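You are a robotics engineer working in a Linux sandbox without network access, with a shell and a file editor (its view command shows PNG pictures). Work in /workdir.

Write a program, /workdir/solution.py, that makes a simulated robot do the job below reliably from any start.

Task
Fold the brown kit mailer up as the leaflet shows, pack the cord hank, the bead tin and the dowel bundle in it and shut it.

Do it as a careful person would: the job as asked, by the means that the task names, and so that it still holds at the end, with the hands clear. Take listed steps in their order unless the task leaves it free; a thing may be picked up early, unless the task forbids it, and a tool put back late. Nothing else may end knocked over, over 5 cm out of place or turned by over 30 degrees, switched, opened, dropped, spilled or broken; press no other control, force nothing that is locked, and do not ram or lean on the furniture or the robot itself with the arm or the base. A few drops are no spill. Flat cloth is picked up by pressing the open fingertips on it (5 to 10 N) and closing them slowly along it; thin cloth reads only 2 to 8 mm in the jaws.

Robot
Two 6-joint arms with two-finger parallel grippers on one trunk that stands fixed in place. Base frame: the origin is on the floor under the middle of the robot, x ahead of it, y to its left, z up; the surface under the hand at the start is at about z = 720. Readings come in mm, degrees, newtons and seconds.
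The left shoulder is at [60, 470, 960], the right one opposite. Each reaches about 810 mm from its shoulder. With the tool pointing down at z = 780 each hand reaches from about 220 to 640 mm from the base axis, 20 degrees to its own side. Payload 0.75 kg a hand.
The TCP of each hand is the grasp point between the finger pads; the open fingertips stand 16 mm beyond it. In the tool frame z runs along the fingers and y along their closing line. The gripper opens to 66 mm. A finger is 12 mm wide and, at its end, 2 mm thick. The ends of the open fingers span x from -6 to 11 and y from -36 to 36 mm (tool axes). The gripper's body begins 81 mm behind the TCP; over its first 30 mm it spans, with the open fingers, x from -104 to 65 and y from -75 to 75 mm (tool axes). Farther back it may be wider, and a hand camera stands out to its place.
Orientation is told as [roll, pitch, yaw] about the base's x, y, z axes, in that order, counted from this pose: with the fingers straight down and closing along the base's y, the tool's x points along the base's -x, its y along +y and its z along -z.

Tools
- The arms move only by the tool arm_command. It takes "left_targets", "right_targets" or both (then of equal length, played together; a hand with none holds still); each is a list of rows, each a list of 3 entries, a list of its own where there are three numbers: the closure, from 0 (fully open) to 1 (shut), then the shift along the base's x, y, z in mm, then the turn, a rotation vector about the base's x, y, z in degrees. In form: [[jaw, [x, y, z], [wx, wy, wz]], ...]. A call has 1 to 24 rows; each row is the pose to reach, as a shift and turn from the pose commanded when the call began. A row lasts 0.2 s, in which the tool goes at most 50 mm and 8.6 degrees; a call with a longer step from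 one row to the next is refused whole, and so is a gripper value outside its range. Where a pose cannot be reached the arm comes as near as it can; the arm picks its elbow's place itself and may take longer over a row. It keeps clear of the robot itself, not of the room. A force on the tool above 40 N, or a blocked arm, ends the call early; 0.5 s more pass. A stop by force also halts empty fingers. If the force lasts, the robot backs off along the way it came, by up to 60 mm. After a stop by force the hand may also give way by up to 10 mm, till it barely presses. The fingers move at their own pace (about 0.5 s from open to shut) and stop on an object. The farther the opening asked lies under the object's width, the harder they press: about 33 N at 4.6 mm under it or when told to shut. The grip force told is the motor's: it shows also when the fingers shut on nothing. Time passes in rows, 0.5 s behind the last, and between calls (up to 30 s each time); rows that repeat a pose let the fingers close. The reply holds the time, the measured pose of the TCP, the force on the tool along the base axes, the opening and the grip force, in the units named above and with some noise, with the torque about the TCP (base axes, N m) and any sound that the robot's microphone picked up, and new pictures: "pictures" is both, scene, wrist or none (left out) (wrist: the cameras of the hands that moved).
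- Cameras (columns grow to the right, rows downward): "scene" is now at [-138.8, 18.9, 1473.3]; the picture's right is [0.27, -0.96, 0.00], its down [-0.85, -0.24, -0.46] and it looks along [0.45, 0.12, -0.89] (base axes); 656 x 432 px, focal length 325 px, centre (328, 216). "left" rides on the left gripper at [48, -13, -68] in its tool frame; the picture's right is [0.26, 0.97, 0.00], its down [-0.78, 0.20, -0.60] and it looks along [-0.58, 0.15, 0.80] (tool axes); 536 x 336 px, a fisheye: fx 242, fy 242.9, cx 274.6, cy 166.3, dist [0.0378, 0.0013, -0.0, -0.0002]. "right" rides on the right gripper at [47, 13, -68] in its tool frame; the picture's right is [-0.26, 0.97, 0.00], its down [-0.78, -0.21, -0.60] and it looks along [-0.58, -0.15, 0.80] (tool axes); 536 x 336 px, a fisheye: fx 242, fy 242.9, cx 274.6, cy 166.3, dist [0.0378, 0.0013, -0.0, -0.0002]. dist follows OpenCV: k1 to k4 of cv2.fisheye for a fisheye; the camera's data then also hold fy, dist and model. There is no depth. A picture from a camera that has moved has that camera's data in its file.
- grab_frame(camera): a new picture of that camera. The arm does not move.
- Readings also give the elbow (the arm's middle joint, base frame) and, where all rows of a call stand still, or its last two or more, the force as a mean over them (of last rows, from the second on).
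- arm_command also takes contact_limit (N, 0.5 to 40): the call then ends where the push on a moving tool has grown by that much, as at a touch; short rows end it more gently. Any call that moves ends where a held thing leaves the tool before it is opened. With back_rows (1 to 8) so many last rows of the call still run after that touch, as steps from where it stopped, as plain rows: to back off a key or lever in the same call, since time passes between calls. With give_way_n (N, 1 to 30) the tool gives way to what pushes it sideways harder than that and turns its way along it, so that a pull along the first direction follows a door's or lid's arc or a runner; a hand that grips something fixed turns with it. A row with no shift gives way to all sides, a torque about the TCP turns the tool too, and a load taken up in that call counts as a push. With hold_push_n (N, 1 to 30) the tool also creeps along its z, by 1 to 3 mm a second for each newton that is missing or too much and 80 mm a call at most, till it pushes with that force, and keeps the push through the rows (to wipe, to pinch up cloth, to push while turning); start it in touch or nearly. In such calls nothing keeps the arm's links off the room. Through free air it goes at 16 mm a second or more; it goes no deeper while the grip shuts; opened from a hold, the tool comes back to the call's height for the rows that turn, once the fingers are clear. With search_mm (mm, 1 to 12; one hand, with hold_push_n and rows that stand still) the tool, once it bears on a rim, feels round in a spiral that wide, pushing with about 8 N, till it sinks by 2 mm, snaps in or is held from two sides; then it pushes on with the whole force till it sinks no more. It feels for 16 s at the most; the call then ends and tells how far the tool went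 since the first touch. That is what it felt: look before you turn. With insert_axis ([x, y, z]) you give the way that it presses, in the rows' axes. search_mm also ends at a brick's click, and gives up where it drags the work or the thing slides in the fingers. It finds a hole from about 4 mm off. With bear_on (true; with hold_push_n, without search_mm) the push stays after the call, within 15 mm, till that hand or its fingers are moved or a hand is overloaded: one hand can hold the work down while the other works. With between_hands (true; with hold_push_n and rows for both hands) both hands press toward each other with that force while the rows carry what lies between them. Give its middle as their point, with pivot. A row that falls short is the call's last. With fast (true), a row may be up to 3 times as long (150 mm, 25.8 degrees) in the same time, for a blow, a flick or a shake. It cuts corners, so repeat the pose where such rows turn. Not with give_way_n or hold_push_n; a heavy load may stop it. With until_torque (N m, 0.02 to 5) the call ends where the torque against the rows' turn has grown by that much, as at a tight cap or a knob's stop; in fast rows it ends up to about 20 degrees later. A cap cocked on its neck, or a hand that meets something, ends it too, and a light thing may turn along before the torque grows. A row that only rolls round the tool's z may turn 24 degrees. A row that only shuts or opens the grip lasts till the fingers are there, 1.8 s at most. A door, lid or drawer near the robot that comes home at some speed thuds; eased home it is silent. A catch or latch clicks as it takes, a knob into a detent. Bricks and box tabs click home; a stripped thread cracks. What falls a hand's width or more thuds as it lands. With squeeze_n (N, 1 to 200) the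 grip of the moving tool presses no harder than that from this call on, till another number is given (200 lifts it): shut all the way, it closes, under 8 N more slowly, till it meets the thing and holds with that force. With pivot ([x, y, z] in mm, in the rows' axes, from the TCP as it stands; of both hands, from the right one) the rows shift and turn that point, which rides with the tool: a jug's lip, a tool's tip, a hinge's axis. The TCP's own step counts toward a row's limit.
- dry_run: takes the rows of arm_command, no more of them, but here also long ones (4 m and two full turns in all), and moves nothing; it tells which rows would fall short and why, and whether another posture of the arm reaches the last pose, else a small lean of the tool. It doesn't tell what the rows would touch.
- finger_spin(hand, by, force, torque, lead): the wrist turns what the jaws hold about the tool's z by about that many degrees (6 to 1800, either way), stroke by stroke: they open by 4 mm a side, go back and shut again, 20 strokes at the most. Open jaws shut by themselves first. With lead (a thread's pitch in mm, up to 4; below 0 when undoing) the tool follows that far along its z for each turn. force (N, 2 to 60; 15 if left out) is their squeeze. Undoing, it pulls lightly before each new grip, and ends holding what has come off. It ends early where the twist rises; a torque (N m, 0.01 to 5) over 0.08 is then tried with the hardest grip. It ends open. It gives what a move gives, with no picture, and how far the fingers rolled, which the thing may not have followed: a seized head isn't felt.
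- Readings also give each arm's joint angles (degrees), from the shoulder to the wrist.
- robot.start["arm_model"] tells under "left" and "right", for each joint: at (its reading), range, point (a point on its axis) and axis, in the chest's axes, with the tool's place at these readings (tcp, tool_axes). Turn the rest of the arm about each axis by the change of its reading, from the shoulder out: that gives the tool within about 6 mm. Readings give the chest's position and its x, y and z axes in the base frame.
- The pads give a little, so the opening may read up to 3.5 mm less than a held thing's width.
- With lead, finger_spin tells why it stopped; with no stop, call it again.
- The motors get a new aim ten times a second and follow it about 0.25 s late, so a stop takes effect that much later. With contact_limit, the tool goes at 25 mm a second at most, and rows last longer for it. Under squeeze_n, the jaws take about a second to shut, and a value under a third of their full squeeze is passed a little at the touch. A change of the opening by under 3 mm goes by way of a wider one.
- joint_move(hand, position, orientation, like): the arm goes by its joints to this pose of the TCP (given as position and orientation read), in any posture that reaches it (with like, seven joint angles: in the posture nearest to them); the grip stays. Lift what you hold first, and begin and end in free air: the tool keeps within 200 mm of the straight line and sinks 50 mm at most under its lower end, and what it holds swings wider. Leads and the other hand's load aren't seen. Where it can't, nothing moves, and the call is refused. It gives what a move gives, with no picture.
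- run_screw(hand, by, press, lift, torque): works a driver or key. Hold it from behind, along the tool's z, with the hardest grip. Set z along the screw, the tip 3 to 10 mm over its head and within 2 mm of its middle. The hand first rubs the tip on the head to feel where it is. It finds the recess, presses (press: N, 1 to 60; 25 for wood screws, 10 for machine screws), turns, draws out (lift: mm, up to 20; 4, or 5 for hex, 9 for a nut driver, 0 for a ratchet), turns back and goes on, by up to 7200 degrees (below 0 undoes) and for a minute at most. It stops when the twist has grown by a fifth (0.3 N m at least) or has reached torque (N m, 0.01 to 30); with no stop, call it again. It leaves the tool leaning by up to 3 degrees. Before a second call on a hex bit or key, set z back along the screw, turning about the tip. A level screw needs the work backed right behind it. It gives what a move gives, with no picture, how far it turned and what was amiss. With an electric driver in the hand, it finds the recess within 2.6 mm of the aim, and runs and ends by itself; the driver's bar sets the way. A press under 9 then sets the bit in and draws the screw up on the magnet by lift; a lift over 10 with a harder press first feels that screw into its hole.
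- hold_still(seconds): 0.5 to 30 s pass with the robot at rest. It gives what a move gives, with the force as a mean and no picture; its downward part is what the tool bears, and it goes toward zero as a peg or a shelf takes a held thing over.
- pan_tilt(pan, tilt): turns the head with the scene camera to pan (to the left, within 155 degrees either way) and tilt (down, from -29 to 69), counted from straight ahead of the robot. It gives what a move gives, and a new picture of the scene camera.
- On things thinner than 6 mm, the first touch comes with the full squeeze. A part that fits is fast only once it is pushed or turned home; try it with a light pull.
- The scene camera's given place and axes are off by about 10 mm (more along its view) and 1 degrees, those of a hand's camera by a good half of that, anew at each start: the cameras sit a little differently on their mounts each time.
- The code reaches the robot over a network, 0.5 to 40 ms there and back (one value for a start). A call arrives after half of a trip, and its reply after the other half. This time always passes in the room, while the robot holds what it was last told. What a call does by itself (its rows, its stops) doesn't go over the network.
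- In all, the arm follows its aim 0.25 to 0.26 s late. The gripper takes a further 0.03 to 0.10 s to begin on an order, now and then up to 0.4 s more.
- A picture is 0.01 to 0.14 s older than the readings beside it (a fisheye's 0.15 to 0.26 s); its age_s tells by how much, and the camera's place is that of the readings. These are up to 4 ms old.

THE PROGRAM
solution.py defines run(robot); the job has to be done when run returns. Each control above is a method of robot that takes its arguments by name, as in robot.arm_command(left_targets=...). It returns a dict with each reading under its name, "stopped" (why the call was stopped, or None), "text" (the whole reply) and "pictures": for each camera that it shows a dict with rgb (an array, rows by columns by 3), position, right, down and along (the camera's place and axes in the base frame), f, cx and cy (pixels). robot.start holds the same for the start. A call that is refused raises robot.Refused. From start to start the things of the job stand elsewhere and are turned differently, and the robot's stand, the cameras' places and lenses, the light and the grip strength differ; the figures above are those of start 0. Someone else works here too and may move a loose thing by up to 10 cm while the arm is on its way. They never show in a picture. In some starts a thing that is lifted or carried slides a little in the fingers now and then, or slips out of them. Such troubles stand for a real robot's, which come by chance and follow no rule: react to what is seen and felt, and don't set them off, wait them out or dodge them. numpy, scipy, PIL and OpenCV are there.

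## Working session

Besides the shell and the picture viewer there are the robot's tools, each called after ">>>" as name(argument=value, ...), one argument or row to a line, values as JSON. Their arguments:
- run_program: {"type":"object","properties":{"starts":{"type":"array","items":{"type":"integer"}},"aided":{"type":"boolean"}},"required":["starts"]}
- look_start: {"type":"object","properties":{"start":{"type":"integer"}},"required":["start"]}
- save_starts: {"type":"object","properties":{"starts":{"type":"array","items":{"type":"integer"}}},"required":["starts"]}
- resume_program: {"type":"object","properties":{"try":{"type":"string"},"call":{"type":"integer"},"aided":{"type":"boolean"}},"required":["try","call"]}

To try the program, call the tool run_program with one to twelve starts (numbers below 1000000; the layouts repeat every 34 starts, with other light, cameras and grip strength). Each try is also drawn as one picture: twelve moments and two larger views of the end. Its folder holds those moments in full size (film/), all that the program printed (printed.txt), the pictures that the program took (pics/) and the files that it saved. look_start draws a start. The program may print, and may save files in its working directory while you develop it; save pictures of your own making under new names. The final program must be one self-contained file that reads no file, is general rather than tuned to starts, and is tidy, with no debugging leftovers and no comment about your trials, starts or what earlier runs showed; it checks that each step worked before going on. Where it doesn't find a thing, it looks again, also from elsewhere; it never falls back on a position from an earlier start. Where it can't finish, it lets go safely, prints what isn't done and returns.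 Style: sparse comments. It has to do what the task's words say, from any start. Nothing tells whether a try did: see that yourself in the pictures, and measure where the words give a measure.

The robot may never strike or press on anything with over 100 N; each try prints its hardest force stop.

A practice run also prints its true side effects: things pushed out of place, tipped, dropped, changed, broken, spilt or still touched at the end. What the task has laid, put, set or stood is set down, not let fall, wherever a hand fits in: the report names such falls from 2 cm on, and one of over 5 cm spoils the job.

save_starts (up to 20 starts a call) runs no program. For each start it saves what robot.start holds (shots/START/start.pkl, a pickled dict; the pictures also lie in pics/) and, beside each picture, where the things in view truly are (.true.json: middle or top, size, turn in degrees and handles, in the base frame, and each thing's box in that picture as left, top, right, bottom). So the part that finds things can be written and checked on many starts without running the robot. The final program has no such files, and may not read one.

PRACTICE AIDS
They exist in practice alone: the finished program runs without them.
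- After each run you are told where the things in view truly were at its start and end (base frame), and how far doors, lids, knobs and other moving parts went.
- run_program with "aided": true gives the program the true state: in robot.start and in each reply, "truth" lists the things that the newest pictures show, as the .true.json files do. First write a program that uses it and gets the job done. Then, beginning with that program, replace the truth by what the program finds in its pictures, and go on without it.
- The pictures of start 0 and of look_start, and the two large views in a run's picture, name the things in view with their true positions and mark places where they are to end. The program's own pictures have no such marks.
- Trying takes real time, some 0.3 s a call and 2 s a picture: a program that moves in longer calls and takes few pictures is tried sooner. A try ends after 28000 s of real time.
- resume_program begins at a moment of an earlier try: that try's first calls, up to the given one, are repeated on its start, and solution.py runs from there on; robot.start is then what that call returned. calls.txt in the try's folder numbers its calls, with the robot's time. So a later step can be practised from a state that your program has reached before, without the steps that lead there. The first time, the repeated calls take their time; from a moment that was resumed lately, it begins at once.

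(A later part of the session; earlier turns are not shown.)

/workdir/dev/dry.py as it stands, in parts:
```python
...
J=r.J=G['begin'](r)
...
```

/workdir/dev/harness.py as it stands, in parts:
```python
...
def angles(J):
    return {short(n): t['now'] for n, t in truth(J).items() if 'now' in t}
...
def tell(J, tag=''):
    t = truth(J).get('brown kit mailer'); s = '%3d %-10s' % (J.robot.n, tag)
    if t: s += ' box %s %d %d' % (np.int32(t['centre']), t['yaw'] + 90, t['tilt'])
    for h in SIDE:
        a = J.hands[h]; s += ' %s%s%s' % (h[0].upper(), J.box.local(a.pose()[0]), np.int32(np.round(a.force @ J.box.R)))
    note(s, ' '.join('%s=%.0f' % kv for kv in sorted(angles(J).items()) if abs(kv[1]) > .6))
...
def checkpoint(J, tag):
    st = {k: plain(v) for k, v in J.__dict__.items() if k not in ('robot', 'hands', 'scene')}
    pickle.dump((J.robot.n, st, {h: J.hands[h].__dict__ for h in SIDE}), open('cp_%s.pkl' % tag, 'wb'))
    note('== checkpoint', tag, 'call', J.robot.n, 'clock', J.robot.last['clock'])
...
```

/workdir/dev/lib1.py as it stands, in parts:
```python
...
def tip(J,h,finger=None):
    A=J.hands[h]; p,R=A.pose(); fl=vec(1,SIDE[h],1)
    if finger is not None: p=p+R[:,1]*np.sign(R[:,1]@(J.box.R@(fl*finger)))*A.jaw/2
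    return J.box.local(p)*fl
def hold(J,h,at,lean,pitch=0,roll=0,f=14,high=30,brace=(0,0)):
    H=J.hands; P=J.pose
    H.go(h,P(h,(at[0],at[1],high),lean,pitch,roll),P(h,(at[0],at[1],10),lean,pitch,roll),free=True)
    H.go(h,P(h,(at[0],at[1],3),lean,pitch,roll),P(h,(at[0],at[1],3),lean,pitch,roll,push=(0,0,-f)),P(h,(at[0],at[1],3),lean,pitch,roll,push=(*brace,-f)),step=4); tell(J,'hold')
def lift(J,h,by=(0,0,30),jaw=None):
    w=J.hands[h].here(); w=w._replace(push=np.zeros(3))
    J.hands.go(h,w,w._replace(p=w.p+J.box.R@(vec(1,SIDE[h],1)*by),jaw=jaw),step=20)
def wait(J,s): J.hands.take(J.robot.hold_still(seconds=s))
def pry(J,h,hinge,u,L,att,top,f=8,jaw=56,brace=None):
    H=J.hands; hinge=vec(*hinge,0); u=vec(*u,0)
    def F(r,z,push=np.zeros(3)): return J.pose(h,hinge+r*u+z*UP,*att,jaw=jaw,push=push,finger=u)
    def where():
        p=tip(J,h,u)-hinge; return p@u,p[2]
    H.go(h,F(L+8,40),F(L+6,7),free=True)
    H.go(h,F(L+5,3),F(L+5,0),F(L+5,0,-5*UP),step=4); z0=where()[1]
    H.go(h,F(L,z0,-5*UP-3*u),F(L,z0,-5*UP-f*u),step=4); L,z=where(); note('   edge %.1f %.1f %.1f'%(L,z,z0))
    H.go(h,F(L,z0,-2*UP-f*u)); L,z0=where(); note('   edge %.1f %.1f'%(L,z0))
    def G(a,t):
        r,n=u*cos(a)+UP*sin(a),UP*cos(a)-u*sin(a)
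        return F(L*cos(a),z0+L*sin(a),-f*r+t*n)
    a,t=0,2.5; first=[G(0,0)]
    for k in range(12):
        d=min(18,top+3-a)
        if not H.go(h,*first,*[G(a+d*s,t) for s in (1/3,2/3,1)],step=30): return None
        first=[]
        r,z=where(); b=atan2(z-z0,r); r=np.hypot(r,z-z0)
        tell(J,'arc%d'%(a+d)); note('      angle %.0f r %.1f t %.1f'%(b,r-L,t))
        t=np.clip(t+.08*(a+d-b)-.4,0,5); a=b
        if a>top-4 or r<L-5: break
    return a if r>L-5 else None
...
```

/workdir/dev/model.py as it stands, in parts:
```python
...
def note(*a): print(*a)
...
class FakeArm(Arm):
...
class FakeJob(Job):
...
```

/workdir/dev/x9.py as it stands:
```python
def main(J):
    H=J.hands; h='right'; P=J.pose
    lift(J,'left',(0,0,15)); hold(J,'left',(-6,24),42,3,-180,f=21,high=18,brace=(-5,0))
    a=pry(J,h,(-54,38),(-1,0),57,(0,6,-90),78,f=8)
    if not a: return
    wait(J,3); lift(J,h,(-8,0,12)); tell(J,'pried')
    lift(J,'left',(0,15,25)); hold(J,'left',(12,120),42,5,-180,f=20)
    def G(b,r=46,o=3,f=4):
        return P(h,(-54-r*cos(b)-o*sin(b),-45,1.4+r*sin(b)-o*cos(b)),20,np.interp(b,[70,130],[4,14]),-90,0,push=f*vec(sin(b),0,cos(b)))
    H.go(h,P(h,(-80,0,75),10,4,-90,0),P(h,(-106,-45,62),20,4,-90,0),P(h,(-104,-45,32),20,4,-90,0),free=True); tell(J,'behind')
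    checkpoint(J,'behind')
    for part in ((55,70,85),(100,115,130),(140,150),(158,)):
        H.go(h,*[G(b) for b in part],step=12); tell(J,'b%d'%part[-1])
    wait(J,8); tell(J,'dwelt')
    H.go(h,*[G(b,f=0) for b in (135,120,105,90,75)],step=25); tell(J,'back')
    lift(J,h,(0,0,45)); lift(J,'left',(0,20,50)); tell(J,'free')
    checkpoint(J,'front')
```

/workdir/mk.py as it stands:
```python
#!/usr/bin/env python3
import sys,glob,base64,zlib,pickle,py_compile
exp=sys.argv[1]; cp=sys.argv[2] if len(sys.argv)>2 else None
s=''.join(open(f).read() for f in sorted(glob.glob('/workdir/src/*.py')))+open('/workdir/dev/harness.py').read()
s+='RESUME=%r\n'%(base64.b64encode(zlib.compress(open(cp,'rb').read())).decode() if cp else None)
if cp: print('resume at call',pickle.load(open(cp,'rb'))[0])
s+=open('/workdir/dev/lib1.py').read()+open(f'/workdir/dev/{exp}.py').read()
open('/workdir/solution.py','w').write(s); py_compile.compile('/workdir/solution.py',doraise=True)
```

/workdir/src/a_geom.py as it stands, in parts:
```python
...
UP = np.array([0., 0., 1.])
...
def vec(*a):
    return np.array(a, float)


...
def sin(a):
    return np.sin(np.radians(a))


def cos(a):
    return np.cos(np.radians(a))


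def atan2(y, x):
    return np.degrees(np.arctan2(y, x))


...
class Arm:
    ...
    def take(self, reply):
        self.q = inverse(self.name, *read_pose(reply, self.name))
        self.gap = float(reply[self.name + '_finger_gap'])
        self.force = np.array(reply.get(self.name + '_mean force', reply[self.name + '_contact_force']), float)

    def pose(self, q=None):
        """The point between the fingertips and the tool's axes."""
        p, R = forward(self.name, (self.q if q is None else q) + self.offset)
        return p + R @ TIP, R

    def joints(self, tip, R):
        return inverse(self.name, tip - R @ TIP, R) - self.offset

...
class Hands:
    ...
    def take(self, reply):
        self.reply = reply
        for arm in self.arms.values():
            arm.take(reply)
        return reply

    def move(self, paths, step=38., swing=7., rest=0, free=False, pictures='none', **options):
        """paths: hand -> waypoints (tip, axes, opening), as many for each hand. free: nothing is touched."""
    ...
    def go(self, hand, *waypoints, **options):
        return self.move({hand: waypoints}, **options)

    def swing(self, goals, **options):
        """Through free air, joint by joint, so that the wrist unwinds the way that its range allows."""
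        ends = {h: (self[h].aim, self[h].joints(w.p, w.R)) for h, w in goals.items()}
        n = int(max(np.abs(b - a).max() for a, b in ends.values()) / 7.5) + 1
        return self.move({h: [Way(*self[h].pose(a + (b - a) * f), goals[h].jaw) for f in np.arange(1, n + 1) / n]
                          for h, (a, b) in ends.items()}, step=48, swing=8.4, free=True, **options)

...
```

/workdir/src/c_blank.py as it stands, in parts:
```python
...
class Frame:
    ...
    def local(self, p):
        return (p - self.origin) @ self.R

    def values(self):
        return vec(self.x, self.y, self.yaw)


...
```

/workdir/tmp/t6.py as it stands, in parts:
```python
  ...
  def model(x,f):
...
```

>>> resume_program(
  try="026_start14",
  call=57,
  aided=true,
)

```text
start 14: the program ran to its end; ended at 153 s after 22 calls; force stops 0; side effects: none; picture: runs/031_start14/film.png
truly, at the start (base frame, mm): brown kit mailer middle [343.0, 16.0, 721.0], turned -91.0 degrees; cord hank middle [587.0, 211.0, 730.0], turned -115.0 degrees; brown kit mailer inside top [347.0, 16.0, 723.0], turned -91.0 degrees; bead tin middle [462.0, 215.0, 730.0], turned 17.0 degrees; dowel bundle middle [479.0, -205.0, 728.0], turned -31.0 degrees; brown kit mailer right back ear middle [423.0, -99.0, 721.0], turned to 0.0 degrees (shut 90.0, open 0.0); brown kit mailer right outer wall middle [341.0, -107.0, 721.0], turned to -0.0 degrees (shut 90.0, open 0.0); brown kit mailer right wall top middle [340.0, -139.0, 721.0], turned to 0.0 degrees (shut 90.0, open 0.0); brown kit mailer right inner wall middle [339.0, -171.0, 721.0], turned to 0.0 degrees (shut 90.0, open 0.0); brown kit mailer right lid wing middle [506.0, -91.0, 721.0], turned to 0.0 degrees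 (shut 90.0, open 0.0); brown kit mailer back wall middle [427.0, 14.0, 721.0], turned to -0.0 degrees (shut 90.0, open 0.0); brown kit mailer right front ear middle [259.0, -96.0, 721.0], turned to -0.0 degrees (shut 90.0, open 0.0); brown kit mailer left wall top middle [347.0, 171.0, 721.0], turned to 0.0 degrees (shut 90.0, open 0.0); brown kit mailer left inner wall middle [347.0, 202.0, 721.0], turned to 0.0 degrees (shut 90.0, open 0.0); brown kit mailer left outer wall middle [346.0, 138.0, 721.0], turned to -0.0 degrees (shut 90.0, open 0.0); brown kit mailer lid middle [508.0, 12.0, 721.0], turned to -0.0 degrees (shut 90.0, open 0.0)
truly, at the end (base frame, mm): brown kit mailer middle [392.0, 11.0, 721.0], turned -90.0 degrees; cord hank middle [587.0, 211.0, 730.0], turned -115.0 degrees; brown kit mailer inside top [396.0, 11.0, 723.0], turned -90.0 degrees; bead tin middle [466.0, 215.0, 730.0], turned 18.0 degrees; dowel bundle middle [493.0, -207.0, 728.0], turned -34.0 degrees; brown kit mailer left wall top middle [394.0, 166.0, 722.0], turned to 1.1 degrees (shut 90.0, open 0.0); brown kit mailer left outer wall middle [393.0, 134.0, 721.0], turned to -0.0 degrees (shut 90.0, open 0.0); brown kit mailer left inner wall middle [394.0, 198.0, 722.0], turned to 0.1 degrees (shut 90.0, open 0.0); brown kit mailer left back ear middle [459.0, 124.0, 747.0], turned to -1.1 degrees (shut 90.0, open 0.0); brown kit mailer front wall middle [310.0, 12.0, 722.0], turned to 0.0 degrees (shut 90.0, open 0.0); brown kit mailer left lid wing middle [492.0, 114.0, 823.0], turned to 0.1 degrees (shut 90.0, open 0.0); brown kit mailer left front ear middle [312.0, 126.0, 722.0], turned to 0.6 degrees (shut 90.0, open 0.0); brown kit mailer back wall middle [458.0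, 11.0, 748.0], turned to 65.9 degrees (shut 90.0, open 0.0); brown kit mailer lid middle [491.0, 11.0, 823.0], turned to 0.5 degrees (shut 90.0, open 0.0); brown kit mailer right front ear middle [310.0, -102.0, 722.0], turned to 0.1 degrees (shut 90.0, open 0.0); brown kit mailer right outer wall middle [391.0, -111.0, 722.0], turned to 0.1 degrees (shut 90.0, open 0.0)
truly, parts that move: brown kit mailer right back ear turns from 90 (shut) to 0 (open) degrees: 0 at the start, -1.1 to 0 on the way, -1.1 at the end; brown kit mailer right outer wall turns from 90 (shut) to 0 (open) degrees: -0 at the start, -0 to 0.1 on the way, 0.1 at the end; brown kit mailer right wall top turns from 90 (shut) to 0 (open) degrees: 0 at the start, 0 to 1 on the way, 1 at the end; brown kit mailer right inner wall turns from 90 (shut) to 0 (open) degrees: 0 at the start, 0 to 0 on the way, 0 at the end; brown kit mailer right lid wing turns from 90 (shut) to 0 (open) degrees: 0 at the start, 0 to 20.8 on the way, 20.5 at the end; brown kit mailer back wall turns from 90 (shut) to 0 (open) degrees: -0 at the start, -0 to 79.7 on the way, 65.9 at the end; brown kit mailer right front ear turns from 90 (shut) to 0 (open) degrees: -0 at the start, -0 to 0.1 on the way, 0.1 at the end; brown kit mailer left wall top turns from 90 (shut) to 0 (open) degrees: 0 at the start, 0 to 1.1 on the way, 1.1 at the end
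```

```bash
cd /workdir; cut -c1-260 $(ls -d runs/* | tail -1)/out.txt
```

```text
 60 hold       box [393  11 721] -1 0 L[-5.9 22.7  3.8][ 1  8 32] R[-93.2 -57.7  39.7][-4 -7  1] B=80 Lid=1 lBE=-1 rBE=-1 rT=1
   edge 20.2 3.7 3.2
   edge -16.6 5.8
 65 arc18      box [393  11 721] -1 0 L[-5.8 22.5  3.7][ 2  8 32] R[ 26.1 -59.9   9.6][-4 -5  5] B=66 lBE=-1 rBE=-1 rT=1 rW=21
      angle 180 r 69.0 t 2.5
 67 pried      box [393  11 721] -1 0 L[-5.8 22.4  3.8][ 1  6 31] R[-20.7 -39.3  10.8][ 7 13 -7] B=66 lBE=-1 rBE=-1 rT=1 rW=21
 70 hold       box [393  11 721] -1 0 L[ 13.6 120.6   2.9][ 0  0 22] R[-20.4 -40.3  11.8][ 7 10 -7] B=66 lBE=-1 rBE=-1 rT=1
 71 behind     box [393  11 721] -1 0 L[ 13.6 120.6   2.8][ 0  0 24] R[-101.1   45.    35.4][0 1 4] B=66 lBE=-1 rBE=-1 rT=1
== checkpoint behind call 71 clock 135.4
 72 b85        box [393  11 721] -1 0 L[ 13.6 120.6   2.8][ 0  0 23] R[-36.1  33.6  48.9][ -5 -10   3] B=66 lBE=-1 rBE=-1 rW=21
 73 b130       box [393  11 721] -1 0 L[ 13.6 120.6   2.8][ 0  0 23] R[-8.6 30.5 32.6][-5 -8  3] B=66 lBE=-1 rBE=-1 rW=20
 74 b150       box [393  11 721] -1 0 L[ 13.6 120.6   2.8][-1  1 24] R[-4.  32.7 19.1][-6 -9  4] B=66 lBE=-1 rBE=-1 rW=20
 75 b158       box [393  11 721] -1 0 L[ 13.6 120.6   2.8][ 0  1 24] R[-3.4 35.9 12.7][ -6 -11   4] B=66 lBE=-1 rBE=-1 rW=20
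 76 dwelt      box [393  11 721] -1 0 L[ 13.6 120.6   2.9][ 0  0 23] R[-2.7 36.4 12.3][-5 -8  3] B=66 lBE=-1 rBE=-1 rW=20
 77 back       box [393  11 721] -1 0 L[ 13.6 120.6   2.9][ 0  1 24] R[-69.3  41.6  37.1][ 7 13 -6] B=66 lBE=-1 rBE=-1 rT=1
 79 free       box [392  11 721] 0 0 L[ 12.  140.8  50.2][ 6 -4 -7] R[-69.4  43.4  82.6][ 1  1 -6] B=66 lBE=-1 rBE=-1 rW=20
== checkpoint front call 79 clock 153.3
```

```bash
cd /workdir; cat > dev/ps.py <<'E'
# poses of a run's calls in the box frame of a checkpoint: ps.py run cp hand first last
import sys,pickle,glob
exec(open('/workdir/dev/model.py').read())
run=sorted(glob.glob('/workdir/runs/*'))[-1] if sys.argv[1]=='-' else glob.glob('/workdir/runs/%s*'%sys.argv[1])[0]
n,st,arms=pickle.load(open(sys.argv[2],'rb')); box=Frame(*st['box'][1]); h=sys.argv[3]
A=FakeArm(h); A.__dict__.update(arms[h]); print('offset',A.offset,box.values())
for n,k,kw,r in pickle.load(open(run+'/log.pkl','rb')):
    if int(sys.argv[4])<=n<=int(sys.argv[5]) and h+'_position' in r:
        A.take(r); p,R=A.pose(); g=A.gap/2*R[:,1]
        print(n,'f+',box.local(p+g),'f-',box.local(p-g),'z',box.R.T@R[:,2]*57.3,'y',box.R.T@R[:,1]*57.3,'F',A.force,'q',A.q)
E
python3 dev/ps.py - runs/026_start14/cp_front0.pkl right 60 64;  python3 dev/ps.py 029 runs/026_start14/cp_front0.pkl right 60 64; python3 dev/ps.py 024 runs/008_start14/cp_cal.pkl right 14 22
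```

```text
offset [ 0.   0.5 -0.4 -1.1 -1.1  2. ] [400.4  11.7  -0.6]
60 f+ [-65.3 -57.7  42.4] f- [-121.   -57.8   36.9] z [  5.6  -0.5 -57. ] y [57.   0.   5.6] F [-3.9 -6.6  1.2] q [ 61.9  39.3  87.   -5.6  52.7 154.5]
61 f+ [-59.4 -39.3  12.1] f- [-115.1  -39.5    6.3] z [  5.9  -0.5 -57. ] y [57.   0.2  5.9] F [-4.4 -7.9  3.3] q [ 62.4  45.9  81.   -6.   52.2 155.2]
62 f+ [-56.4 -36.1   9.3] f- [-112.1  -35.9    3.2] z [  6.2   0.6 -57. ] y [57.  -0.2  6.2] F [-0.7 -1.5 11.3] q [ 62.2  46.3  80.8  -5.8  50.8 155.3]
63 f+ [-18.6 -61.2  10.2] f- [-74.2 -57.5   3.7] z [  6.6  -0.4 -56.9] y [56.8 -3.8  6.6] F [-3.4 -7.9  2.5] q [ 57.5  46.3  80.7  -6.5  51.2 154.6]
64 f+ [ 18.1 -62.5  12.7] f- [-37.4 -58.7   5.8] z [  7.   -0.3 -56.9] y [56.7 -3.8  7. ] F [-6.1 -9.3  2.9] q [ 54.1  49.1  74.4  -6.4  53.9 150.8]
offset [ 0.   0.5 -0.4 -1.1 -1.1  2. ] [400.4  11.7  -0.6]
60 f+ [-65.3 -57.7  42.4] f- [-121.   -57.8   36.9] z [  5.6  -0.5 -57. ] y [57.   0.   5.6] F [-3.9 -6.6  1.2] q [ 61.9  39.3  87.   -5.6  52.7 154.5]
61 f+ [-59.9 -37.6  12.2] f- [-115.6  -37.7    6.4] z [  5.9  -0.5 -57. ] y [57.   0.2  5.9] F [-4.5 -8.2  3.3] q [ 62.6  46.1  80.5  -6.   52.5 155.3]
62 f+ [-57.1 -35.7   8.8] f- [-113.1  -35.8    2.9] z [  6.    0.2 -57. ] y [57.   0.1  6. ] F [ -6.2 -12.6  11. ] q [ 62.3  46.6  80.4  -5.8  51.5 155. ]
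63 f+ [-55.7 -35.1   9.3] f- [-112.7  -35.8    3.4] z [  5.9   0.2 -57. ] y [57.   0.7  5.9] F [-11.5  -7.9   2.3] q [ 62.2  46.6  80.1  -5.6  51.6 154.2]
64 f+ [-53.3 -36.2  21. ] f- [-110.6  -36.4   15.3] z [  5.6  -0.3 -57. ] y [57.   0.2  5.6] F [-9.4  3.7 -9.2] q [ 61.9  45.6  79.5  -5.4  53.8 154.1]
offset [ 0.   0.5 -0.4 -1.1 -1.1  2. ] [351.4  16.7  -0.6]
14 f+ [ 148.4 -113.5   70.9] f- [ 148.6 -168.9   65.2] z [ -0.3   5.9 -57. ] y [-0.2 57.   5.9] F [-10.8  -7.9   2. ] q [36.  48.9 62.   6.5 66.9 32.3]
15 f+ [ 148.5 -113.4   70.9] f- [ 148.7 -168.8   65.2] z [ -0.3   5.9 -57. ] y [-0.2 57.   5.9] F [-9.3 -7.7  1.3] q [36.  48.9 61.9  6.5 66.9 32.3]
16 f+ [173.4 -84.   11. ] f- [ 173.8 -139.4    5.5] z [ -0.6   5.6 -57. ] y [-0.5 57.   5.6] F [-12.7  -9.9   4.1] q [36.9 65.6 40.7  6.2 71.9 33.4]
17 f+ [178.1 -79.2   8. ] f- [ 178.5 -134.8    1.8] z [  0.4   6.4 -56.9] y [-0.4 56.9  6.4] F [-4.1 -2.5  5.1] q [36.9 66.7 39.1  6.2 71.1 33.6]
18 f+ [179.1 -77.8   7.4] f- [ 178.8 -134.8    1.5] z [  0.    5.9 -57. ] y [ 0.3 57.   5.9] F [-17.2 -20.2   6.4] q [37.  68.1 36.3  5.9 73.1 34.6]
19 f+ [178.3 -76.2  19.1] f- [ 178.8 -133.2   13.1] z [  0.2   6.1 -57. ] y [-0.5 57.   6.1] F [ 2.1 -8.6 -4.2] q [37.1 66.7 36.9  6.  73.6 34. ]
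20 f+ [178.3 -73.1  28. ] f- [ 178.7 -130.1   22. ] z [  0.1   6.  -57. ] y [-0.5 57.   6. ] F [ -4.7 -13.9   1.6] q [37.4 66.8 34.9  5.9 75.6 34.4]
21 f+ [177.4 -63.5  42.1] f- [ 178.6 -120.1   35.7] z [  0.4   6.4 -56.9] y [-1.1 56.9  6.4] F [-10.  -17.7   5.3] q [38.1 67.5 30.8  5.9 78.5 34.7]
22 f+ [176. -78.  41.] f- [ 176.4 -133.4   35.6] z [ -0.4   5.6 -57. ] y [-0.4 57.   5.6] F [19.  15.  -5.2] q [37.2 64.6 36.7  5.9 76.6 34.3]
```

```bash
cd /workdir; python3 - <<'E'
s=open('dev/lib1.py').read()
s=s.replace("""    H.go(h,F(L+8,40),F(L+6,7),free=True)
    H.go(h,F(L+5,3),F(L+5,0),F(L+5,0,-5*UP),step=4); z0=where()[1]
    H.go(h,F(L,z0,-5*UP-3*u),F(L,z0,-5*UP-f*u),step=4); L,z=where(); note('   edge %.1f %.1f %.1f'%(L,z,z0))
    H.go(h,F(L,z0,-2*UP-f*u)); L,z0=where(); note('   edge %.1f %.1f'%(L,z0))
""","""    H.go(h,F(L+15,40),F(L+14,7),free=True)
    H.go(h,F(L+13,3),F(L+13,0),F(L+13,0,-4*UP),step=4); r0,z0=where()
    H.go(h,F(L+8,z0,-4*UP-3*u),F(L,z0,-4*UP-4*u),F(L,z0,-4*UP-f*u),step=4); r,z=where(); note('   edge %.1f %.1f from %.1f %.1f'%(r,z,r0,z0))
    if abs(r-L)>6: return None
    L,z0=r,z
""")
open('dev/lib1.py','w').write(s)
E
./mk.py x9 runs/026_start14/cp_front0.pkl; python3 dev/dry.py | tail -1
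```

```text
resume at call 57
dry run ok, 39 s
```

>>> resume_program(
  try="026_start14",
  call=57,
  aided=true,
)

```text
start 14: the program ran to its end; ended at 126 s after 8 calls; force stops 0; side effects: kit box is still touched; picture: runs/032_start14/film.png
truly, at the start (base frame, mm): brown kit mailer middle [343.0, 16.0, 721.0], turned -91.0 degrees; cord hank middle [587.0, 211.0, 730.0], turned -115.0 degrees; brown kit mailer inside top [347.0, 16.0, 723.0], turned -91.0 degrees; bead tin middle [462.0, 215.0, 730.0], turned 17.0 degrees; dowel bundle middle [479.0, -205.0, 728.0], turned -31.0 degrees; brown kit mailer right back ear middle [423.0, -99.0, 721.0], turned to 0.0 degrees (shut 90.0, open 0.0); brown kit mailer right outer wall middle [341.0, -107.0, 721.0], turned to -0.0 degrees (shut 90.0, open 0.0); brown kit mailer right wall top middle [340.0, -139.0, 721.0], turned to 0.0 degrees (shut 90.0, open 0.0); brown kit mailer right inner wall middle [339.0, -171.0, 721.0], turned to 0.0 degrees (shut 90.0, open 0.0); brown kit mailer right lid wing middle [506.0, -91.0, 721.0], turned to 0.0 degrees (shut 90.0, open 0.0); brown kit mailer back wall middle [427.0, 14.0, 721.0], turned to -0.0 degrees (shut 90.0, open 0.0); brown kit mailer right front ear middle [259.0, -96.0, 721.0], turned to -0.0 degrees (shut 90.0, open 0.0); brown kit mailer left wall top middle [347.0, 171.0, 721.0], turned to 0.0 degrees (shut 90.0, open 0.0); brown kit mailer left inner wall middle [347.0, 202.0, 721.0], turned to 0.0 degrees (shut 90.0, open 0.0); brown kit mailer left outer wall middle [346.0, 138.0, 721.0], turned to -0.0 degrees (shut 90.0, open 0.0); brown kit mailer lid middle [508.0, 12.0, 721.0], turned to -0.0 degrees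 (shut 90.0, open 0.0)
truly, at the end (base frame, mm): brown kit mailer middle [393.0, 11.0, 721.0], turned -90.0 degrees; cord hank middle [587.0, 211.0, 730.0], turned -115.0 degrees; brown kit mailer inside top [397.0, 11.0, 723.0], turned -90.0 degrees; bead tin middle [466.0, 215.0, 730.0], turned 18.0 degrees; dowel bundle middle [493.0, -207.0, 728.0], turned -34.0 degrees; brown kit mailer back wall middle [452.0, 11.0, 750.0], turned to 79.6 degrees (shut 90.0, open 0.0); brown kit mailer right front ear middle [311.0, -102.0, 722.0], turned to 0.0 degrees (shut 90.0, open 0.0); brown kit mailer right outer wall middle [392.0, -111.0, 722.0], turned to 0.0 degrees (shut 90.0, open 0.0); brown kit mailer front wall middle [310.0, 12.0, 721.0], turned to 0.0 degrees (shut 90.0, open 0.0); brown kit mailer left outer wall middle [394.0, 134.0, 721.0], turned to 0.0 degrees (shut 90.0, open 0.0); brown kit mailer left back ear middle [453.0, 124.0, 749.0], turned to -1.1 degrees (shut 90.0, open 0.0); brown kit mailer right wall top middle [392.0, -144.0, 722.0], turned to 1.0 degrees (shut 90.0, open 0.0); brown kit mailer left front ear middle [312.0, 125.0, 722.0], turned to 0.6 degrees (shut 90.0, open 0.0); brown kit mailer right back ear middle [452.0, -103.0, 749.0], turned to -1.1 degrees (shut 90.0, open 0.0); brown kit mailer lid middle [466.0, 11.0, 830.0], turned to 1.2 degrees (shut 90.0, open 0.0); brown kit mailer right lid wing middle [458.0, -91.0, 832.0], turned to 20.8 degrees (shut 90.0, open 0.0)
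truly, parts that move: brown kit mailer right back ear turns from 90 (shut) to 0 (open) degrees: 0 at the start, -1.1 to 0 on the way, -1.1 at the end; brown kit mailer right outer wall turns from 90 (shut) to 0 (open) degrees: -0 at the start, -0 to 0.1 on the way, 0 at the end; brown kit mailer right wall top turns from 90 (shut) to 0 (open) degrees: 0 at the start, 0 to 1 on the way, 1 at the end; brown kit mailer right inner wall turns from 90 (shut) to 0 (open) degrees: 0 at the start, 0 to 0 on the way, 0 at the end; brown kit mailer right lid wing turns from 90 (shut) to 0 (open) degrees: 0 at the start, 0 to 20.8 on the way, 20.8 at the end; brown kit mailer back wall turns from 90 (shut) to 0 (open) degrees: -0 at the start, -0 to 79.7 on the way, 79.6 at the end; brown kit mailer right front ear turns from 90 (shut) to 0 (open) degrees: -0 at the start, -0 to -0 on the way, 0 at the end; brown kit mailer left wall top turns from 90 (shut) to 0 (open) degrees: 0 at the start, 0 to 0 on the way, 0 at the end
```

```bash
cd /workdir; cut -c1-260 $(ls -d runs/* | tail -1)/out.txt
```

```text
 60 hold       box [393  11 721] -1 0 L[-5.7 22.9  3.8][-1  8 30] R[-93.2 -57.7  39.7][-4 -7  1] B=80 Lid=1 lBE=-1 rBE=-1 rT=1
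   edge 58.4 0.3 from 66.7 0.6
 64 arc18      box [393  11 721] 0 0 L[-5.5 22.7  3.7][ 2  5 28] R[-83.1 -39.7  14.5][-10   2  -9] B=80 F=11 Lid=1 lBE=-1 rBE=-1 rT=1
      angle 11 r -0.3 t 2.5
 65 arc29      box [393  11 721] 0 0 L[-5.4 22.6  3.7][ 1  6 30] R[-37.6 -61.5  30.3][ 1  1 -6] B=80 Lid=1 lBE=-1 rBE=-1 rT=1 rW=21
      angle 67 r -29.4 t 2.6
```

```bash
cd /workdir; cat > dev/x10.py <<'E'
def main(J):
    H=J.hands; h='right'; P=J.pose; hinge=vec(-54,40,0); u=vec(-1,0,0)
    lift(J,'left',(0,0,15)); hold(J,'left',(-6,24),42,3,-180,f=21,high=18,brace=(-5,0))
    def where():
        p=tip(J,h,u)-hinge; return p@u,p[2]
    for pitch,f,jaw in ((6,8,56),(6,5,56),(16,8,30),(16,5,30),(6,11,56)):
        L=58
        def F(r,z,push=np.zeros(3)): return J.pose(h,hinge+r*u+z*UP,0,pitch,-90,jaw=jaw,push=push,finger=u)
        H.go(h,F(L+15,30),F(L+14,7),free=True)
        H.go(h,F(L+13,3),F(L+13,0),F(L+13,0,-4*UP),step=4); r0,z0=where()
        H.go(h,F(L+8,z0,-4*UP-3*u),F(L,z0,-4*UP-4*u),F(L,z0,-4*UP-f*u),step=4); L,z=where(); note('pitch',pitch,'f',f,'  edge %.1f %.1f from %.1f %.1f'%(L,z,r0,z0)); z0=z
        def G(a,t):
            r,n=u*cos(a)+UP*sin(a),UP*cos(a)-u*sin(a)
            return F(L*cos(a),z0+L*sin(a),-f*r+t*n)
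        for a,t in ((0,0),(3,2),(6,2.5),(9,2.5),(12,2.5),(15,2.5),(15,2.5),(15,2.5),(15,2.5)):
            if not H.go(h,G(a,t)): break
            r,z=where(); b=atan2(z-z0,r); d=np.hypot(r,z-z0)-L; w=angles(J).get('F',0)
            note('   %d %.1f: tip %.1f wall %.1f slip %.1f r %.1f y %.1f'%(a,t,b,w,b-w,d,tip(J,h,u)[1]),H[h].force)
            if d<-5: break
        r,z=where(); H.go(h,F(r,z),F(r+3,z+20))
E
./mk.py x10 runs/026_start14/cp_front0.pkl; python3 dev/dry.py | tail -1
```

```text
resume at call 57
dry run ok, 58 s
```

>>> resume_program(
  try="026_start14",
  call=57,
  aided=true,
)

```text
start 14: the program ran to its end; ended at 172 s after 61 calls; force stops 0; side effects: kit box is still touched; picture: runs/033_start14/film.png
truly, at the start (base frame, mm): brown kit mailer middle [343.0, 16.0, 721.0], turned -91.0 degrees; cord hank middle [587.0, 211.0, 730.0], turned -115.0 degrees; brown kit mailer inside top [347.0, 16.0, 723.0], turned -91.0 degrees; bead tin middle [462.0, 215.0, 730.0], turned 17.0 degrees; dowel bundle middle [479.0, -205.0, 728.0], turned -31.0 degrees; brown kit mailer right back ear middle [423.0, -99.0, 721.0], turned to 0.0 degrees (shut 90.0, open 0.0); brown kit mailer right outer wall middle [341.0, -107.0, 721.0], turned to -0.0 degrees (shut 90.0, open 0.0); brown kit mailer right wall top middle [340.0, -139.0, 721.0], turned to 0.0 degrees (shut 90.0, open 0.0); brown kit mailer right inner wall middle [339.0, -171.0, 721.0], turned to 0.0 degrees (shut 90.0, open 0.0); brown kit mailer right lid wing middle [506.0, -91.0, 721.0], turned to 0.0 degrees (shut 90.0, open 0.0); brown kit mailer back wall middle [427.0, 14.0, 721.0], turned to -0.0 degrees (shut 90.0, open 0.0); brown kit mailer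 right front ear middle [259.0, -96.0, 721.0], turned to -0.0 degrees (shut 90.0, open 0.0); brown kit mailer left wall top middle [347.0, 171.0, 721.0], turned to 0.0 degrees (shut 90.0, open 0.0); brown kit mailer left inner wall middle [347.0, 202.0, 721.0], turned to 0.0 degrees (shut 90.0, open 0.0); brown kit mailer left outer wall middle [346.0, 138.0, 721.0], turned to -0.0 degrees (shut 90.0, open 0.0); brown kit mailer lid middle [508.0, 12.0, 721.0], turned to -0.0 degrees (shut 90.0, open 0.0)
truly, at the end (base frame, mm): brown kit mailer middle [396.0, 11.0, 721.0], turned -88.0 degrees; cord hank middle [587.0, 211.0, 730.0], turned -115.0 degrees; brown kit mailer inside top [400.0, 11.0, 723.0], turned -88.0 degrees; bead tin middle [466.0, 215.0, 730.0], turned 18.0 degrees; dowel bundle middle [502.0, -207.0, 728.0], turned -37.0 degrees; brown kit mailer front wall middle [314.0, 8.0, 721.0], turned to 0.0 degrees (shut 90.0, open 0.0); brown kit mailer back wall middle [455.0, 13.0, 750.0], turned to 79.6 degrees (shut 90.0, open 0.0); brown kit mailer right front ear middle [318.0, -105.0, 722.0], turned to 0.0 degrees (shut 90.0, open 0.0); brown kit mailer left outer wall middle [393.0, 133.0, 722.0], turned to 0.0 degrees (shut 90.0, open 0.0); brown kit mailer left back ear middle [452.0, 126.0, 749.0], turned to -1.1 degrees (shut 90.0, open 0.0); brown kit mailer left front ear middle [311.0, 122.0, 722.0], turned to 0.6 degrees (shut 90.0, open 0.0); brown kit mailer right outer wall middle [400.0, -112.0, 722.0], turned to 0.1 degrees (shut 90.0, open 0.0); brown kit mailer lid middle [469.0, 13.0, 830.0], turned to 1.2 degrees (shut 90.0, open 0.0); brown kit mailer left lid wing middle [466.0, 116.0, 831.0], turned to 0.1 degrees (shut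 90.0, open 0.0); brown kit mailer right wall top middle [401.0, -144.0, 722.0], turned to 0.9 degrees (shut 90.0, open 0.0); brown kit mailer left inner wall middle [391.0, 197.0, 722.0], turned to 0.0 degrees (shut 90.0, open 0.0)
truly, parts that move: brown kit mailer right back ear turns from 90 (shut) to 0 (open) degrees: 0 at the start, -1.1 to 0 on the way, -1.1 at the end; brown kit mailer right outer wall turns from 90 (shut) to 0 (open) degrees: -0 at the start, -0 to 0.1 on the way, 0.1 at the end; brown kit mailer right wall top turns from 90 (shut) to 0 (open) degrees: 0 at the start, 0 to 1 on the way, 0.9 at the end; brown kit mailer right inner wall turns from 90 (shut) to 0 (open) degrees: 0 at the start, 0 to 0 on the way, 0 at the end; brown kit mailer right lid wing turns from 90 (shut) to 0 (open) degrees: 0 at the start, 0 to 0 on the way, 0 at the end; brown kit mailer back wall turns from 90 (shut) to 0 (open) degrees: -0 at the start, -0 to 79.7 on the way, 79.6 at the end; brown kit mailer right front ear turns from 90 (shut) to 0 (open) degrees: -0 at the start, -0 to -0 on the way, 0 at the end; brown kit mailer left wall top turns from 90 (shut) to 0 (open) degrees: 0 at the start, 0 to 0 on the way, 0 at the end
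```

```bash
cd /workdir; cut -c1-260 $(ls -d runs/* | tail -1)/out.txt
```

```text
 60 hold       box [393  11 721] -1 0 L[-5.9 22.7  3.8][ 1  8 32] R[-93.2 -57.7  39.7][-4 -7  1] B=80 Lid=1 lBE=-1 rBE=-1 rT=1
pitch 6 f 8   edge 58.2 0.3 from 68.0 0.6
   0 0.0: tip 0.1 wall 0.0 slip 0.1 r -0.5 y 41.9 [-11.4  -1.2   4.4]
   3 2.0: tip 0.2 wall 0.2 slip 0.0 r -0.5 y 42.2 [-10.2   1.4  -7.8]
   6 2.5: tip 3.0 wall 2.9 slip 0.1 r -0.6 y 42.2 [-8.4  5.3 -8.9]
   9 2.5: tip 5.3 wall 5.3 slip 0.0 r -0.7 y 42.3 [-8.2  5.3 -8.7]
   12 2.5: tip 7.8 wall 7.5 slip 0.3 r -0.7 y 42.3 [-10.    2.3  -8.8]
   15 2.5: tip 9.7 wall 9.4 slip 0.3 r -0.9 y 42.7 [-8.5  4.6 -9.4]
   15 2.5: tip 10.0 wall 9.7 slip 0.3 r -1.0 y 42.8 [-8.3  4.9 -9.1]
   15 2.5: tip 10.4 wall 10.0 slip 0.4 r -0.9 y 42.7 [-8.4  4.8 -9.1]
   15 2.5: tip 10.6 wall 10.2 slip 0.4 r -1.0 y 42.8 [-8.2  4.8 -8.8]
pitch 6 f 5   edge 60.6 0.4 from 67.3 0.6
   0 0.0: tip 0.0 wall 0.0 slip 0.0 r -2.8 y 42.3 [-0.9  9.2  1.3]
   3 2.0: tip -0.0 wall 0.0 slip -0.0 r -2.6 y 43.1 [-1.1  8.4 -7.3]
   6 2.5: tip 1.2 wall 0.3 slip 0.9 r -2.9 y 45.4 [ 0.2  9.8 -7.6]
   9 2.5: tip 2.3 wall 1.3 slip 1.0 r -2.9 y 45.5 [-0.4  9.3 -8.4]
   12 2.5: tip 10.8 wall 1.1 slip 9.7 r -15.8 y 50.4 [ 0.6  1.2 -7.1]
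pitch 16 f 8   edge 57.3 0.9 from 69.0 0.9
   0 0.0: tip -0.0 wall 1.0 slip -1.0 r -0.3 y 41.8 [-14.3 -11.    9.5]
   3 2.0: tip 0.1 wall 1.0 slip -0.9 r -0.4 y 42.0 [-9.2  3.6 -6.7]
   6 2.5: tip 0.2 wall 1.2 slip -1.0 r -0.6 y 42.0 [-8.6  5.6 -8.4]
   9 2.5: tip 2.5 wall 3.3 slip -0.8 r -0.3 y 41.9 [-6.7  8.4 -9.9]
   12 2.5: tip 4.6 wall 5.4 slip -0.8 r -0.5 y 42.1 [-9.4  3.1 -8.8]
   15 2.5: tip 7.4 wall 8.2 slip -0.8 r -0.8 y 42.3 [-9.1  4.8 -9.4]
   15 2.5: tip 7.7 wall 8.4 slip -0.7 r -0.8 y 42.4 [-9.4  4.3 -9.2]
   15 2.5: tip 7.8 wall 8.7 slip -0.9 r -0.7 y 42.3 [-9.3  4.  -8.9]
   15 2.5: tip 8.1 wall 8.9 slip -0.8 r -0.9 y 42.4 [-9.5  4.  -8.3]
pitch 16 f 5   edge 57.3 0.8 from 68.4 1.0
   0 0.0: tip 0.0 wall 0.0 slip 0.0 r -0.3 y 41.3 [-10.4  -8.4   6.2]
   3 2.0: tip 0.1 wall 0.1 slip 0.0 r -0.4 y 41.4 [-4.1  8.6 -7.9]
   6 2.5: tip 1.4 wall 1.6 slip -0.2 r -0.3 y 41.4 [-4.6  6.3 -8.4]
   9 2.5: tip 4.0 wall 3.5 slip 0.5 r -0.7 y 41.4 [ -4.5   8.2 -10.2]
   12 2.5: tip 6.3 wall 6.0 slip 0.3 r -0.5 y 41.5 [-6.5  4.6 -9.3]
   15 2.5: tip 26.4 wall 0.5 slip 25.9 r -25.1 y 52.8 [ 2.1  0.5 -6.7]
pitch 6 f 11   edge 56.4 0.6 from 67.7 0.6
   0 0.0: tip 0.0 wall 0.4 slip -0.4 r -0.4 y 41.2 [-19.7 -11.3   5.5]
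   3 2.0: tip 0.0 wall 0.5 slip -0.5 r -0.5 y 41.4 [-8.1 10.3 -7.2]
   6 2.5: tip 0.8 wall 1.4 slip -0.6 r -0.8 y 41.3 [-9.6  8.  -8.9]
   9 2.5: tip 3.8 wall 4.3 slip -0.5 r -1.1 y 41.9 [-9.3  8.9 -8.7]
   12 2.5: tip 5.7 wall 6.0 slip -0.3 r -1.3 y 41.8 [-9.9  7.4 -8.8]
   15 2.5: tip 7.7 wall 7.9 slip -0.2 r -2.1 y 42.5 [-9.3  9.3 -9.3]
   15 2.5: tip 8.4 wall 8.3 slip 0.1 r -2.6 y 42.9 [-9.1  7.6 -9.3]
   15 2.5: tip 8.7 wall 8.5 slip 0.2 r -3.1 y 43.3 [-9.5  7.2 -8.9]
   15 2.5: tip 8.7 wall 8.8 slip -0.1 r -3.6 y 43.3 [-9.8  7.1 -8.6]
```

```bash
cd /workdir; python3 - <<'E'
s=open('dev/x9.py').read()
s=s.replace("hold(J,'left',(-6,24),42,3,-180,f=21,high=18,brace=(-5,0))","hold(J,'left',(-6,8),42,6,-180,f=21,high=18,brace=(-7,0))").replace("(-54,38),(-1,0),57,(0,6,-90),78,f=8)","(-54,30),(-1,0),58,(18,6,-90),72,f=12)")
open('dev/x9.py','w').write(s)
E
./mk.py x9 runs/026_start14/cp_front0.pkl; python3 dev/dry.py
```

```text
resume at call 57
call 59 hands 23 apart
call 60 hands 23 apart
call 63 hands 23 apart
call 64 hands 16 apart
call 65 hands 17 apart
call 66 hands 24 apart
dry run ok, 38 s
```

>>> resume_program(
  try="026_start14",
  call=57,
  aided=true,
)

```text
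start 14: the program ran to its end; ended at 126 s after 7 calls; force stops 1, the hardest at 40 N; side effects: none; picture: runs/034_start14/film.png
truly, at the start (base frame, mm): brown kit mailer middle [343.0, 16.0, 721.0], turned -91.0 degrees; cord hank middle [587.0, 211.0, 730.0], turned -115.0 degrees; brown kit mailer inside top [347.0, 16.0, 723.0], turned -91.0 degrees; bead tin middle [462.0, 215.0, 730.0], turned 17.0 degrees; dowel bundle middle [479.0, -205.0, 728.0], turned -31.0 degrees; brown kit mailer right back ear middle [423.0, -99.0, 721.0], turned to 0.0 degrees (shut 90.0, open 0.0); brown kit mailer right outer wall middle [341.0, -107.0, 721.0], turned to -0.0 degrees (shut 90.0, open 0.0); brown kit mailer right wall top middle [340.0, -139.0, 721.0], turned to 0.0 degrees (shut 90.0, open 0.0); brown kit mailer right inner wall middle [339.0, -171.0, 721.0], turned to 0.0 degrees (shut 90.0, open 0.0); brown kit mailer right lid wing middle [506.0, -91.0, 721.0], turned to 0.0 degrees (shut 90.0, open 0.0); brown kit mailer back wall middle [427.0, 14.0, 721.0], turned to -0.0 degrees (shut 90.0, open 0.0); brown kit mailer right front ear middle [259.0, -96.0, 721.0], turned to -0.0 degrees (shut 90.0, open 0.0); brown kit mailer left wall top middle [347.0, 171.0, 721.0], turned to 0.0 degrees (shut 90.0, open 0.0); brown kit mailer left inner wall middle [347.0, 202.0, 721.0], turned to 0.0 degrees (shut 90.0, open 0.0); brown kit mailer left outer wall middle [346.0, 138.0, 721.0], turned to -0.0 degrees (shut 90.0, open 0.0); brown kit mailer lid middle [508.0, 12.0, 721.0], turned to -0.0 degrees (shut 90.0, open 0.0)
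truly, at the end (base frame, mm): brown kit mailer middle [419.0, 16.0, 721.0], turned -82.0 degrees; cord hank middle [587.0, 211.0, 730.0], turned -115.0 degrees; brown kit mailer inside top [423.0, 17.0, 723.0], turned -82.0 degrees; bead tin middle [466.0, 215.0, 730.0], turned 18.0 degrees; dowel bundle middle [537.0, -207.0, 728.0], turned -60.0 degrees; brown kit mailer front wall middle [337.0, 4.0, 722.0], turned to 0.0 degrees (shut 90.0, open 0.0); brown kit mailer right front ear middle [355.0, -108.0, 722.0], turned to 0.0 degrees (shut 90.0, open 0.0); brown kit mailer back wall middle [479.0, 25.0, 750.0], turned to 77.2 degrees (shut 90.0, open 0.0); brown kit mailer right outer wall middle [437.0, -105.0, 722.0], turned to 0.0 degrees (shut 90.0, open 0.0); brown kit mailer left front ear middle [322.0, 117.0, 722.0], turned to 0.6 degrees (shut 90.0, open 0.0); brown kit mailer left outer wall middle [401.0, 138.0, 722.0], turned to 0.1 degrees (shut 90.0, open 0.0); brown kit mailer right wall top middle [441.0, -137.0, 722.0], turned to 0.5 degrees (shut 90.0, open 0.0); brown kit mailer left back ear middle [462.0, 137.0, 748.0], turned to -1.1 degrees (shut 90.0, open 0.0); brown kit mailer left wall top middle [397.0, 170.0, 722.0], turned to 0.7 degrees (shut 90.0, open 0.0); brown kit mailer right back ear middle [495.0, -87.0, 748.0], turned to -1.1 degrees (shut 90.0, open 0.0); brown kit mailer lid middle [496.0, 28.0, 829.0], turned to 0.6 degrees (shut 90.0, open 0.0)
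truly, parts that move: brown kit mailer right back ear turns from 90 (shut) to 0 (open) degrees: 0 at the start, -1.1 to 0 on the way, -1.1 at the end; brown kit mailer right outer wall turns from 90 (shut) to 0 (open) degrees: -0 at the start, -0 to 0.5 on the way, 0 at the end; brown kit mailer right wall top turns from 90 (shut) to 0 (open) degrees: 0 at the start, 0 to 1 on the way, 0.5 at the end; brown kit mailer right inner wall turns from 90 (shut) to 0 (open) degrees: 0 at the start, 0 to 0 on the way, 0 at the end; brown kit mailer right lid wing turns from 90 (shut) to 0 (open) degrees: 0 at the start, 0 to 20.6 on the way, 20.6 at the end; brown kit mailer back wall turns from 90 (shut) to 0 (open) degrees: -0 at the start, -0 to 79.7 on the way, 77.2 at the end; brown kit mailer right front ear turns from 90 (shut) to 0 (open) degrees: -0 at the start, -0 to -0 on the way, 0 at the end; brown kit mailer left wall top turns from 90 (shut) to 0 (open) degrees: 0 at the start, 0 to 0.7 on the way, 0.7 at the end
```

```bash
cd /workdir; cut -c1-260 $(ls -d runs/* | tail -1)/out.txt
```

```text
 60 hold       box [393  11 721] -1 0 L[-7.   6.2  4.4][-1 12 32] R[-93.2 -57.7  39.7][-4 -7  1] B=80 Lid=1 lBE=-1 rBE=-1 rT=1
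   !! 63 ['stopped in row 5 (left hand): the force on the tool passed its limit at 40 N (the readings are from after the stop); the commanded pose is now the measured one']
   edge 57.0 2.3 from 68.6 2.2
 64 arc18      box [419  16 721] 8 0 L[-4.2  7.5  5.1][-1  1  0] R[-29.2 -51.5  31.5][ 0  0 -8] B=77 lBE=-1 rBE=-1 rW=21
      angle 84 r -31.1 t 2.5
```

```bash
cd /workdir; cat > dev/x9.py <<'E'
def main(J):
    H=J.hands; h='right'; P=J.pose; o='left'
    lift(J,o,(0,20,60))
    y=-62; att=(20,22,-90); jaw=28
    def F(x,z,push=np.zeros(3)): return P(h,(x,y,z),*att,jaw,push=push,finger=(-1,0,0))
    def T(t): return P(o,(54+195*np.tan(np.radians(t)),50,195),45,0,0)
    H.swing({o:P(o,(-10,170,190),45,0,0)})
    H.move({o:[T(-8)],h:[P(h,(-128,0,70),*att,jaw,finger=(-1,0,0))]},free=True)
    H.move({o:[T(0)],h:[F(-128,12)]},free=True); tell(J,'ready')
    H.go(o,T(20),step=10); tell(J,'tipped')
    H.go(h,F(-122,6),F(-101,6),step=8,free=True); tell(J,'under')
    H.go(o,T(0),step=10); tell(J,'rests')
    H.go(o,T(-8),P(o,(-10,170,190),45,0,0),free=True)
    H.swing({o:P(o,(12,160,80),42,5,-180)})
    hold(J,o,(12,150),42,5,-180,f=16)
    def G(b,r=45,f=3):
        return F(-54-r*cos(b)-3*sin(b),1.4+r*sin(b)-3*cos(b),f*vec(sin(b),0,cos(b)))
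    for part in ((15,30,45),(60,75,90),(105,120,135),(147,158)):
        H.go(h,*[G(b) for b in part],step=12); tell(J,'b%d'%part[-1]); note('     ',tip(J,h,(-1,0,0)))
    wait(J,8); tell(J,'dwelt')
    H.go(h,*[G(b,f=0) for b in (135,120,105,90,78)],step=25); tell(J,'back')
    lift(J,h,(-10,0,35)); lift(J,o,(0,20,50)); tell(J,'free')
    checkpoint(J,'front')
E
./mk.py x9 runs/026_start14/cp_front0.pkl; python3 dev/dry.py
```

```text
resume at call 57

Traceback (most recent call last):
  File "/workdir/dev/dry.py", line 26, in <module>
    try: G['main'](J); print('dry run ok, %.0f s'%r.clock)
         ~~~~~~~~~^^^
  File "solution.py", line 717, in main
    H.move({o:[T(-8)],h:[P(h,(-128,0,70),*att,jaw,finger=(-1,0,0))]},free=True)
    ~~~~~~^^^^^^^^^^^^^^^^^^^^^^^^^^^^^^^^^^^^^^^^^^^^^^^^^^^^^^^^^^^^^^^^^^^^^
  File "solution.py", line 195, in move
    raise Trouble("a place is out of the %s hand's reach" % arm.name)
dry.Trouble: a place is out of the right hand's reach
```

```bash
cd /workdir; cat > tmp/q.py <<'E'
exec(open('/workdir/dev/model.py').read())
J=FakeJob(Frame(400,10,0)); h='right'; A=J.hands[h]
for y in (-62,0,50):
  for att in ((20,22,-90),(0,22,-90),(10,22,-90),(20,22,90),(0,22,90),(10,30,90),(20,10,-90),(35,10,-90),(-10,22,-90)):
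    s=''
    for x,z in ((-128,12),(-54,46),(-15,22)):
        w=J.pose(h,(x,y,z),*att,28,finger=(-1,0,0)); s+=str(np.int32(A.joints(w.p,w.R)))
    print(y,att,s)
E
python3 tmp/q.py
```

```text
-62 (20, 22, -90) [  72   47   82  -33   28 -166][ 65  47  74 -22  32 175][ 61  53  67 -19  32 168]
-62 (0, 22, -90) [ 75  58  57 -24  60 176][ 67  61  44 -22  67 165][ 64  70  31 -21  70 160]
-62 (10, 22, -90) [  73   51   71  -26   44 -176][ 66  52  61 -21  49 170][ 62  59  53 -19  49 165]
-62 (20, 22, 90) [ 73  48  80 -32  29  12][ 65  48  72 -21  34  -5][ 61  54  64 -18  34 -11]
-62 (0, 22, 90) [ 75  59  53 -24  62  -4][ 68  63  39 -21  69 -15][ 64  74  22 -20  74 -21]
-62 (10, 30, 90) [ 77  53  70 -38  46  14][ 69  53  62 -33  48   1][ 65  59  55 -32  47  -3]
-62 (20, 10, -90) [ 67  48  79  -3  30 162][ 60  50  67   1  39 151][ 57  56  58   3  42 146]
-62 (35, 10, -90) [ 65  45  92  35   7 125][ 57  45  82  29  18 125][ 54  52  74  31  21 120]
-62 (-10, 22, -90) [ 75  69  35 -24  80 169][ 69  77  11 -24  91 156][ 65  80  11 -24  88 154]
0 (20, 22, -90) [  70   39  100  -45   20 -154][ 61  39  92 -26  23 178][ 57  44  85 -22  22 170]
0 (0, 22, -90) [  73   47   80  -28   49 -178][ 65  47  71 -24  53 169][ 61  53  64 -24  53 164]
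0 (10, 22, -90) [  71   42   91  -32   34 -170][ 63  42  82 -25  38 173][ 59  48  76 -23  37 168]
0 (20, 22, 90) [ 70  40  98 -43  21  23][ 62  39  90 -26  24  -2][ 58  45  84 -22  23  -9]
0 (0, 22, 90) [ 73  48  78 -27  50   0][ 65  48  69 -24  55 -11][ 61  54  61 -23  54 -15]
0 (10, 30, 90) [ 75  43  90 -47  37  24][ 67  43  83 -39  38   8][ 62  48  78 -38  36   4]
0 (20, 10, -90) [ 64  40  96  -2  21 158][ 56  40  86   4  30 145][ 53  47  78   6  32 139]
0 (35, 10, -90) [ 61  38 107 108   6  48][53 38 97 52 14 98][49 44 90 52 17 95]
0 (-10, 22, -90) [ 74  53  68 -26  64 175][ 66  54  57 -25  69 164][ 63  61  49 -25  69 160]
50 (20, 22, -90) [  67   34  112  -62   14 -139][  58   33  104  -31   16 -179][ 54  39  98 -26  15 171]
50 (0, 22, -90) [  71   40   95  -32   41 -175][ 62  40  86 -27  46 170][ 58  45  80 -27  44 166]
50 (10, 22, -90) [  69   36  104  -39   27 -165][ 60  35  96 -28  31 174][ 56  41  90 -26  30 169]
50 (20, 22, 90) [ 68  34 110 -58  15  36][ 58  33 102 -30  18   0][ 54  39  96 -25  16  -8]
50 (0, 22, 90) [ 71  41  93 -31  42   4][ 63  41  84 -27  47  -9][ 59  46  78 -26  46 -13]
50 (10, 30, 90) [ 73  37 104 -55  32  33][ 64  36  97 -46  32  14][ 60  42  92 -45  29  10]
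50 (20, 10, -90) [ 61  34 108   1  14 152][ 53  34  98   8  25 138][ 49  41  91  11  26 132]
50 (35, 10, -90) [ 58  34 118 132  11  20][ 49  33 108  73  14  73][ 45  40 100  70  16  73]
50 (-10, 22, -90) [ 72  45  85 -29  56 178][ 64  45  76 -27  60 167][ 60  51  69 -28  59 163]
```

```bash
cd /workdir; sed -i 's/att=(20,22,-90)/att=(18,24,90)/; s/    H.swing({o:P(o,(-10,170,190),45,0,0)})/    H.swing({o:P(o,(-10,190,190),45,0,0),h:P(h,(-110,40,80),*att,jaw)})/' dev/x9.py; ./mk.py x9 runs/026_start14/cp_front0.pkl; python3 dev/dry.py
```

```text
resume at call 57
dry run ok, 40 s
```

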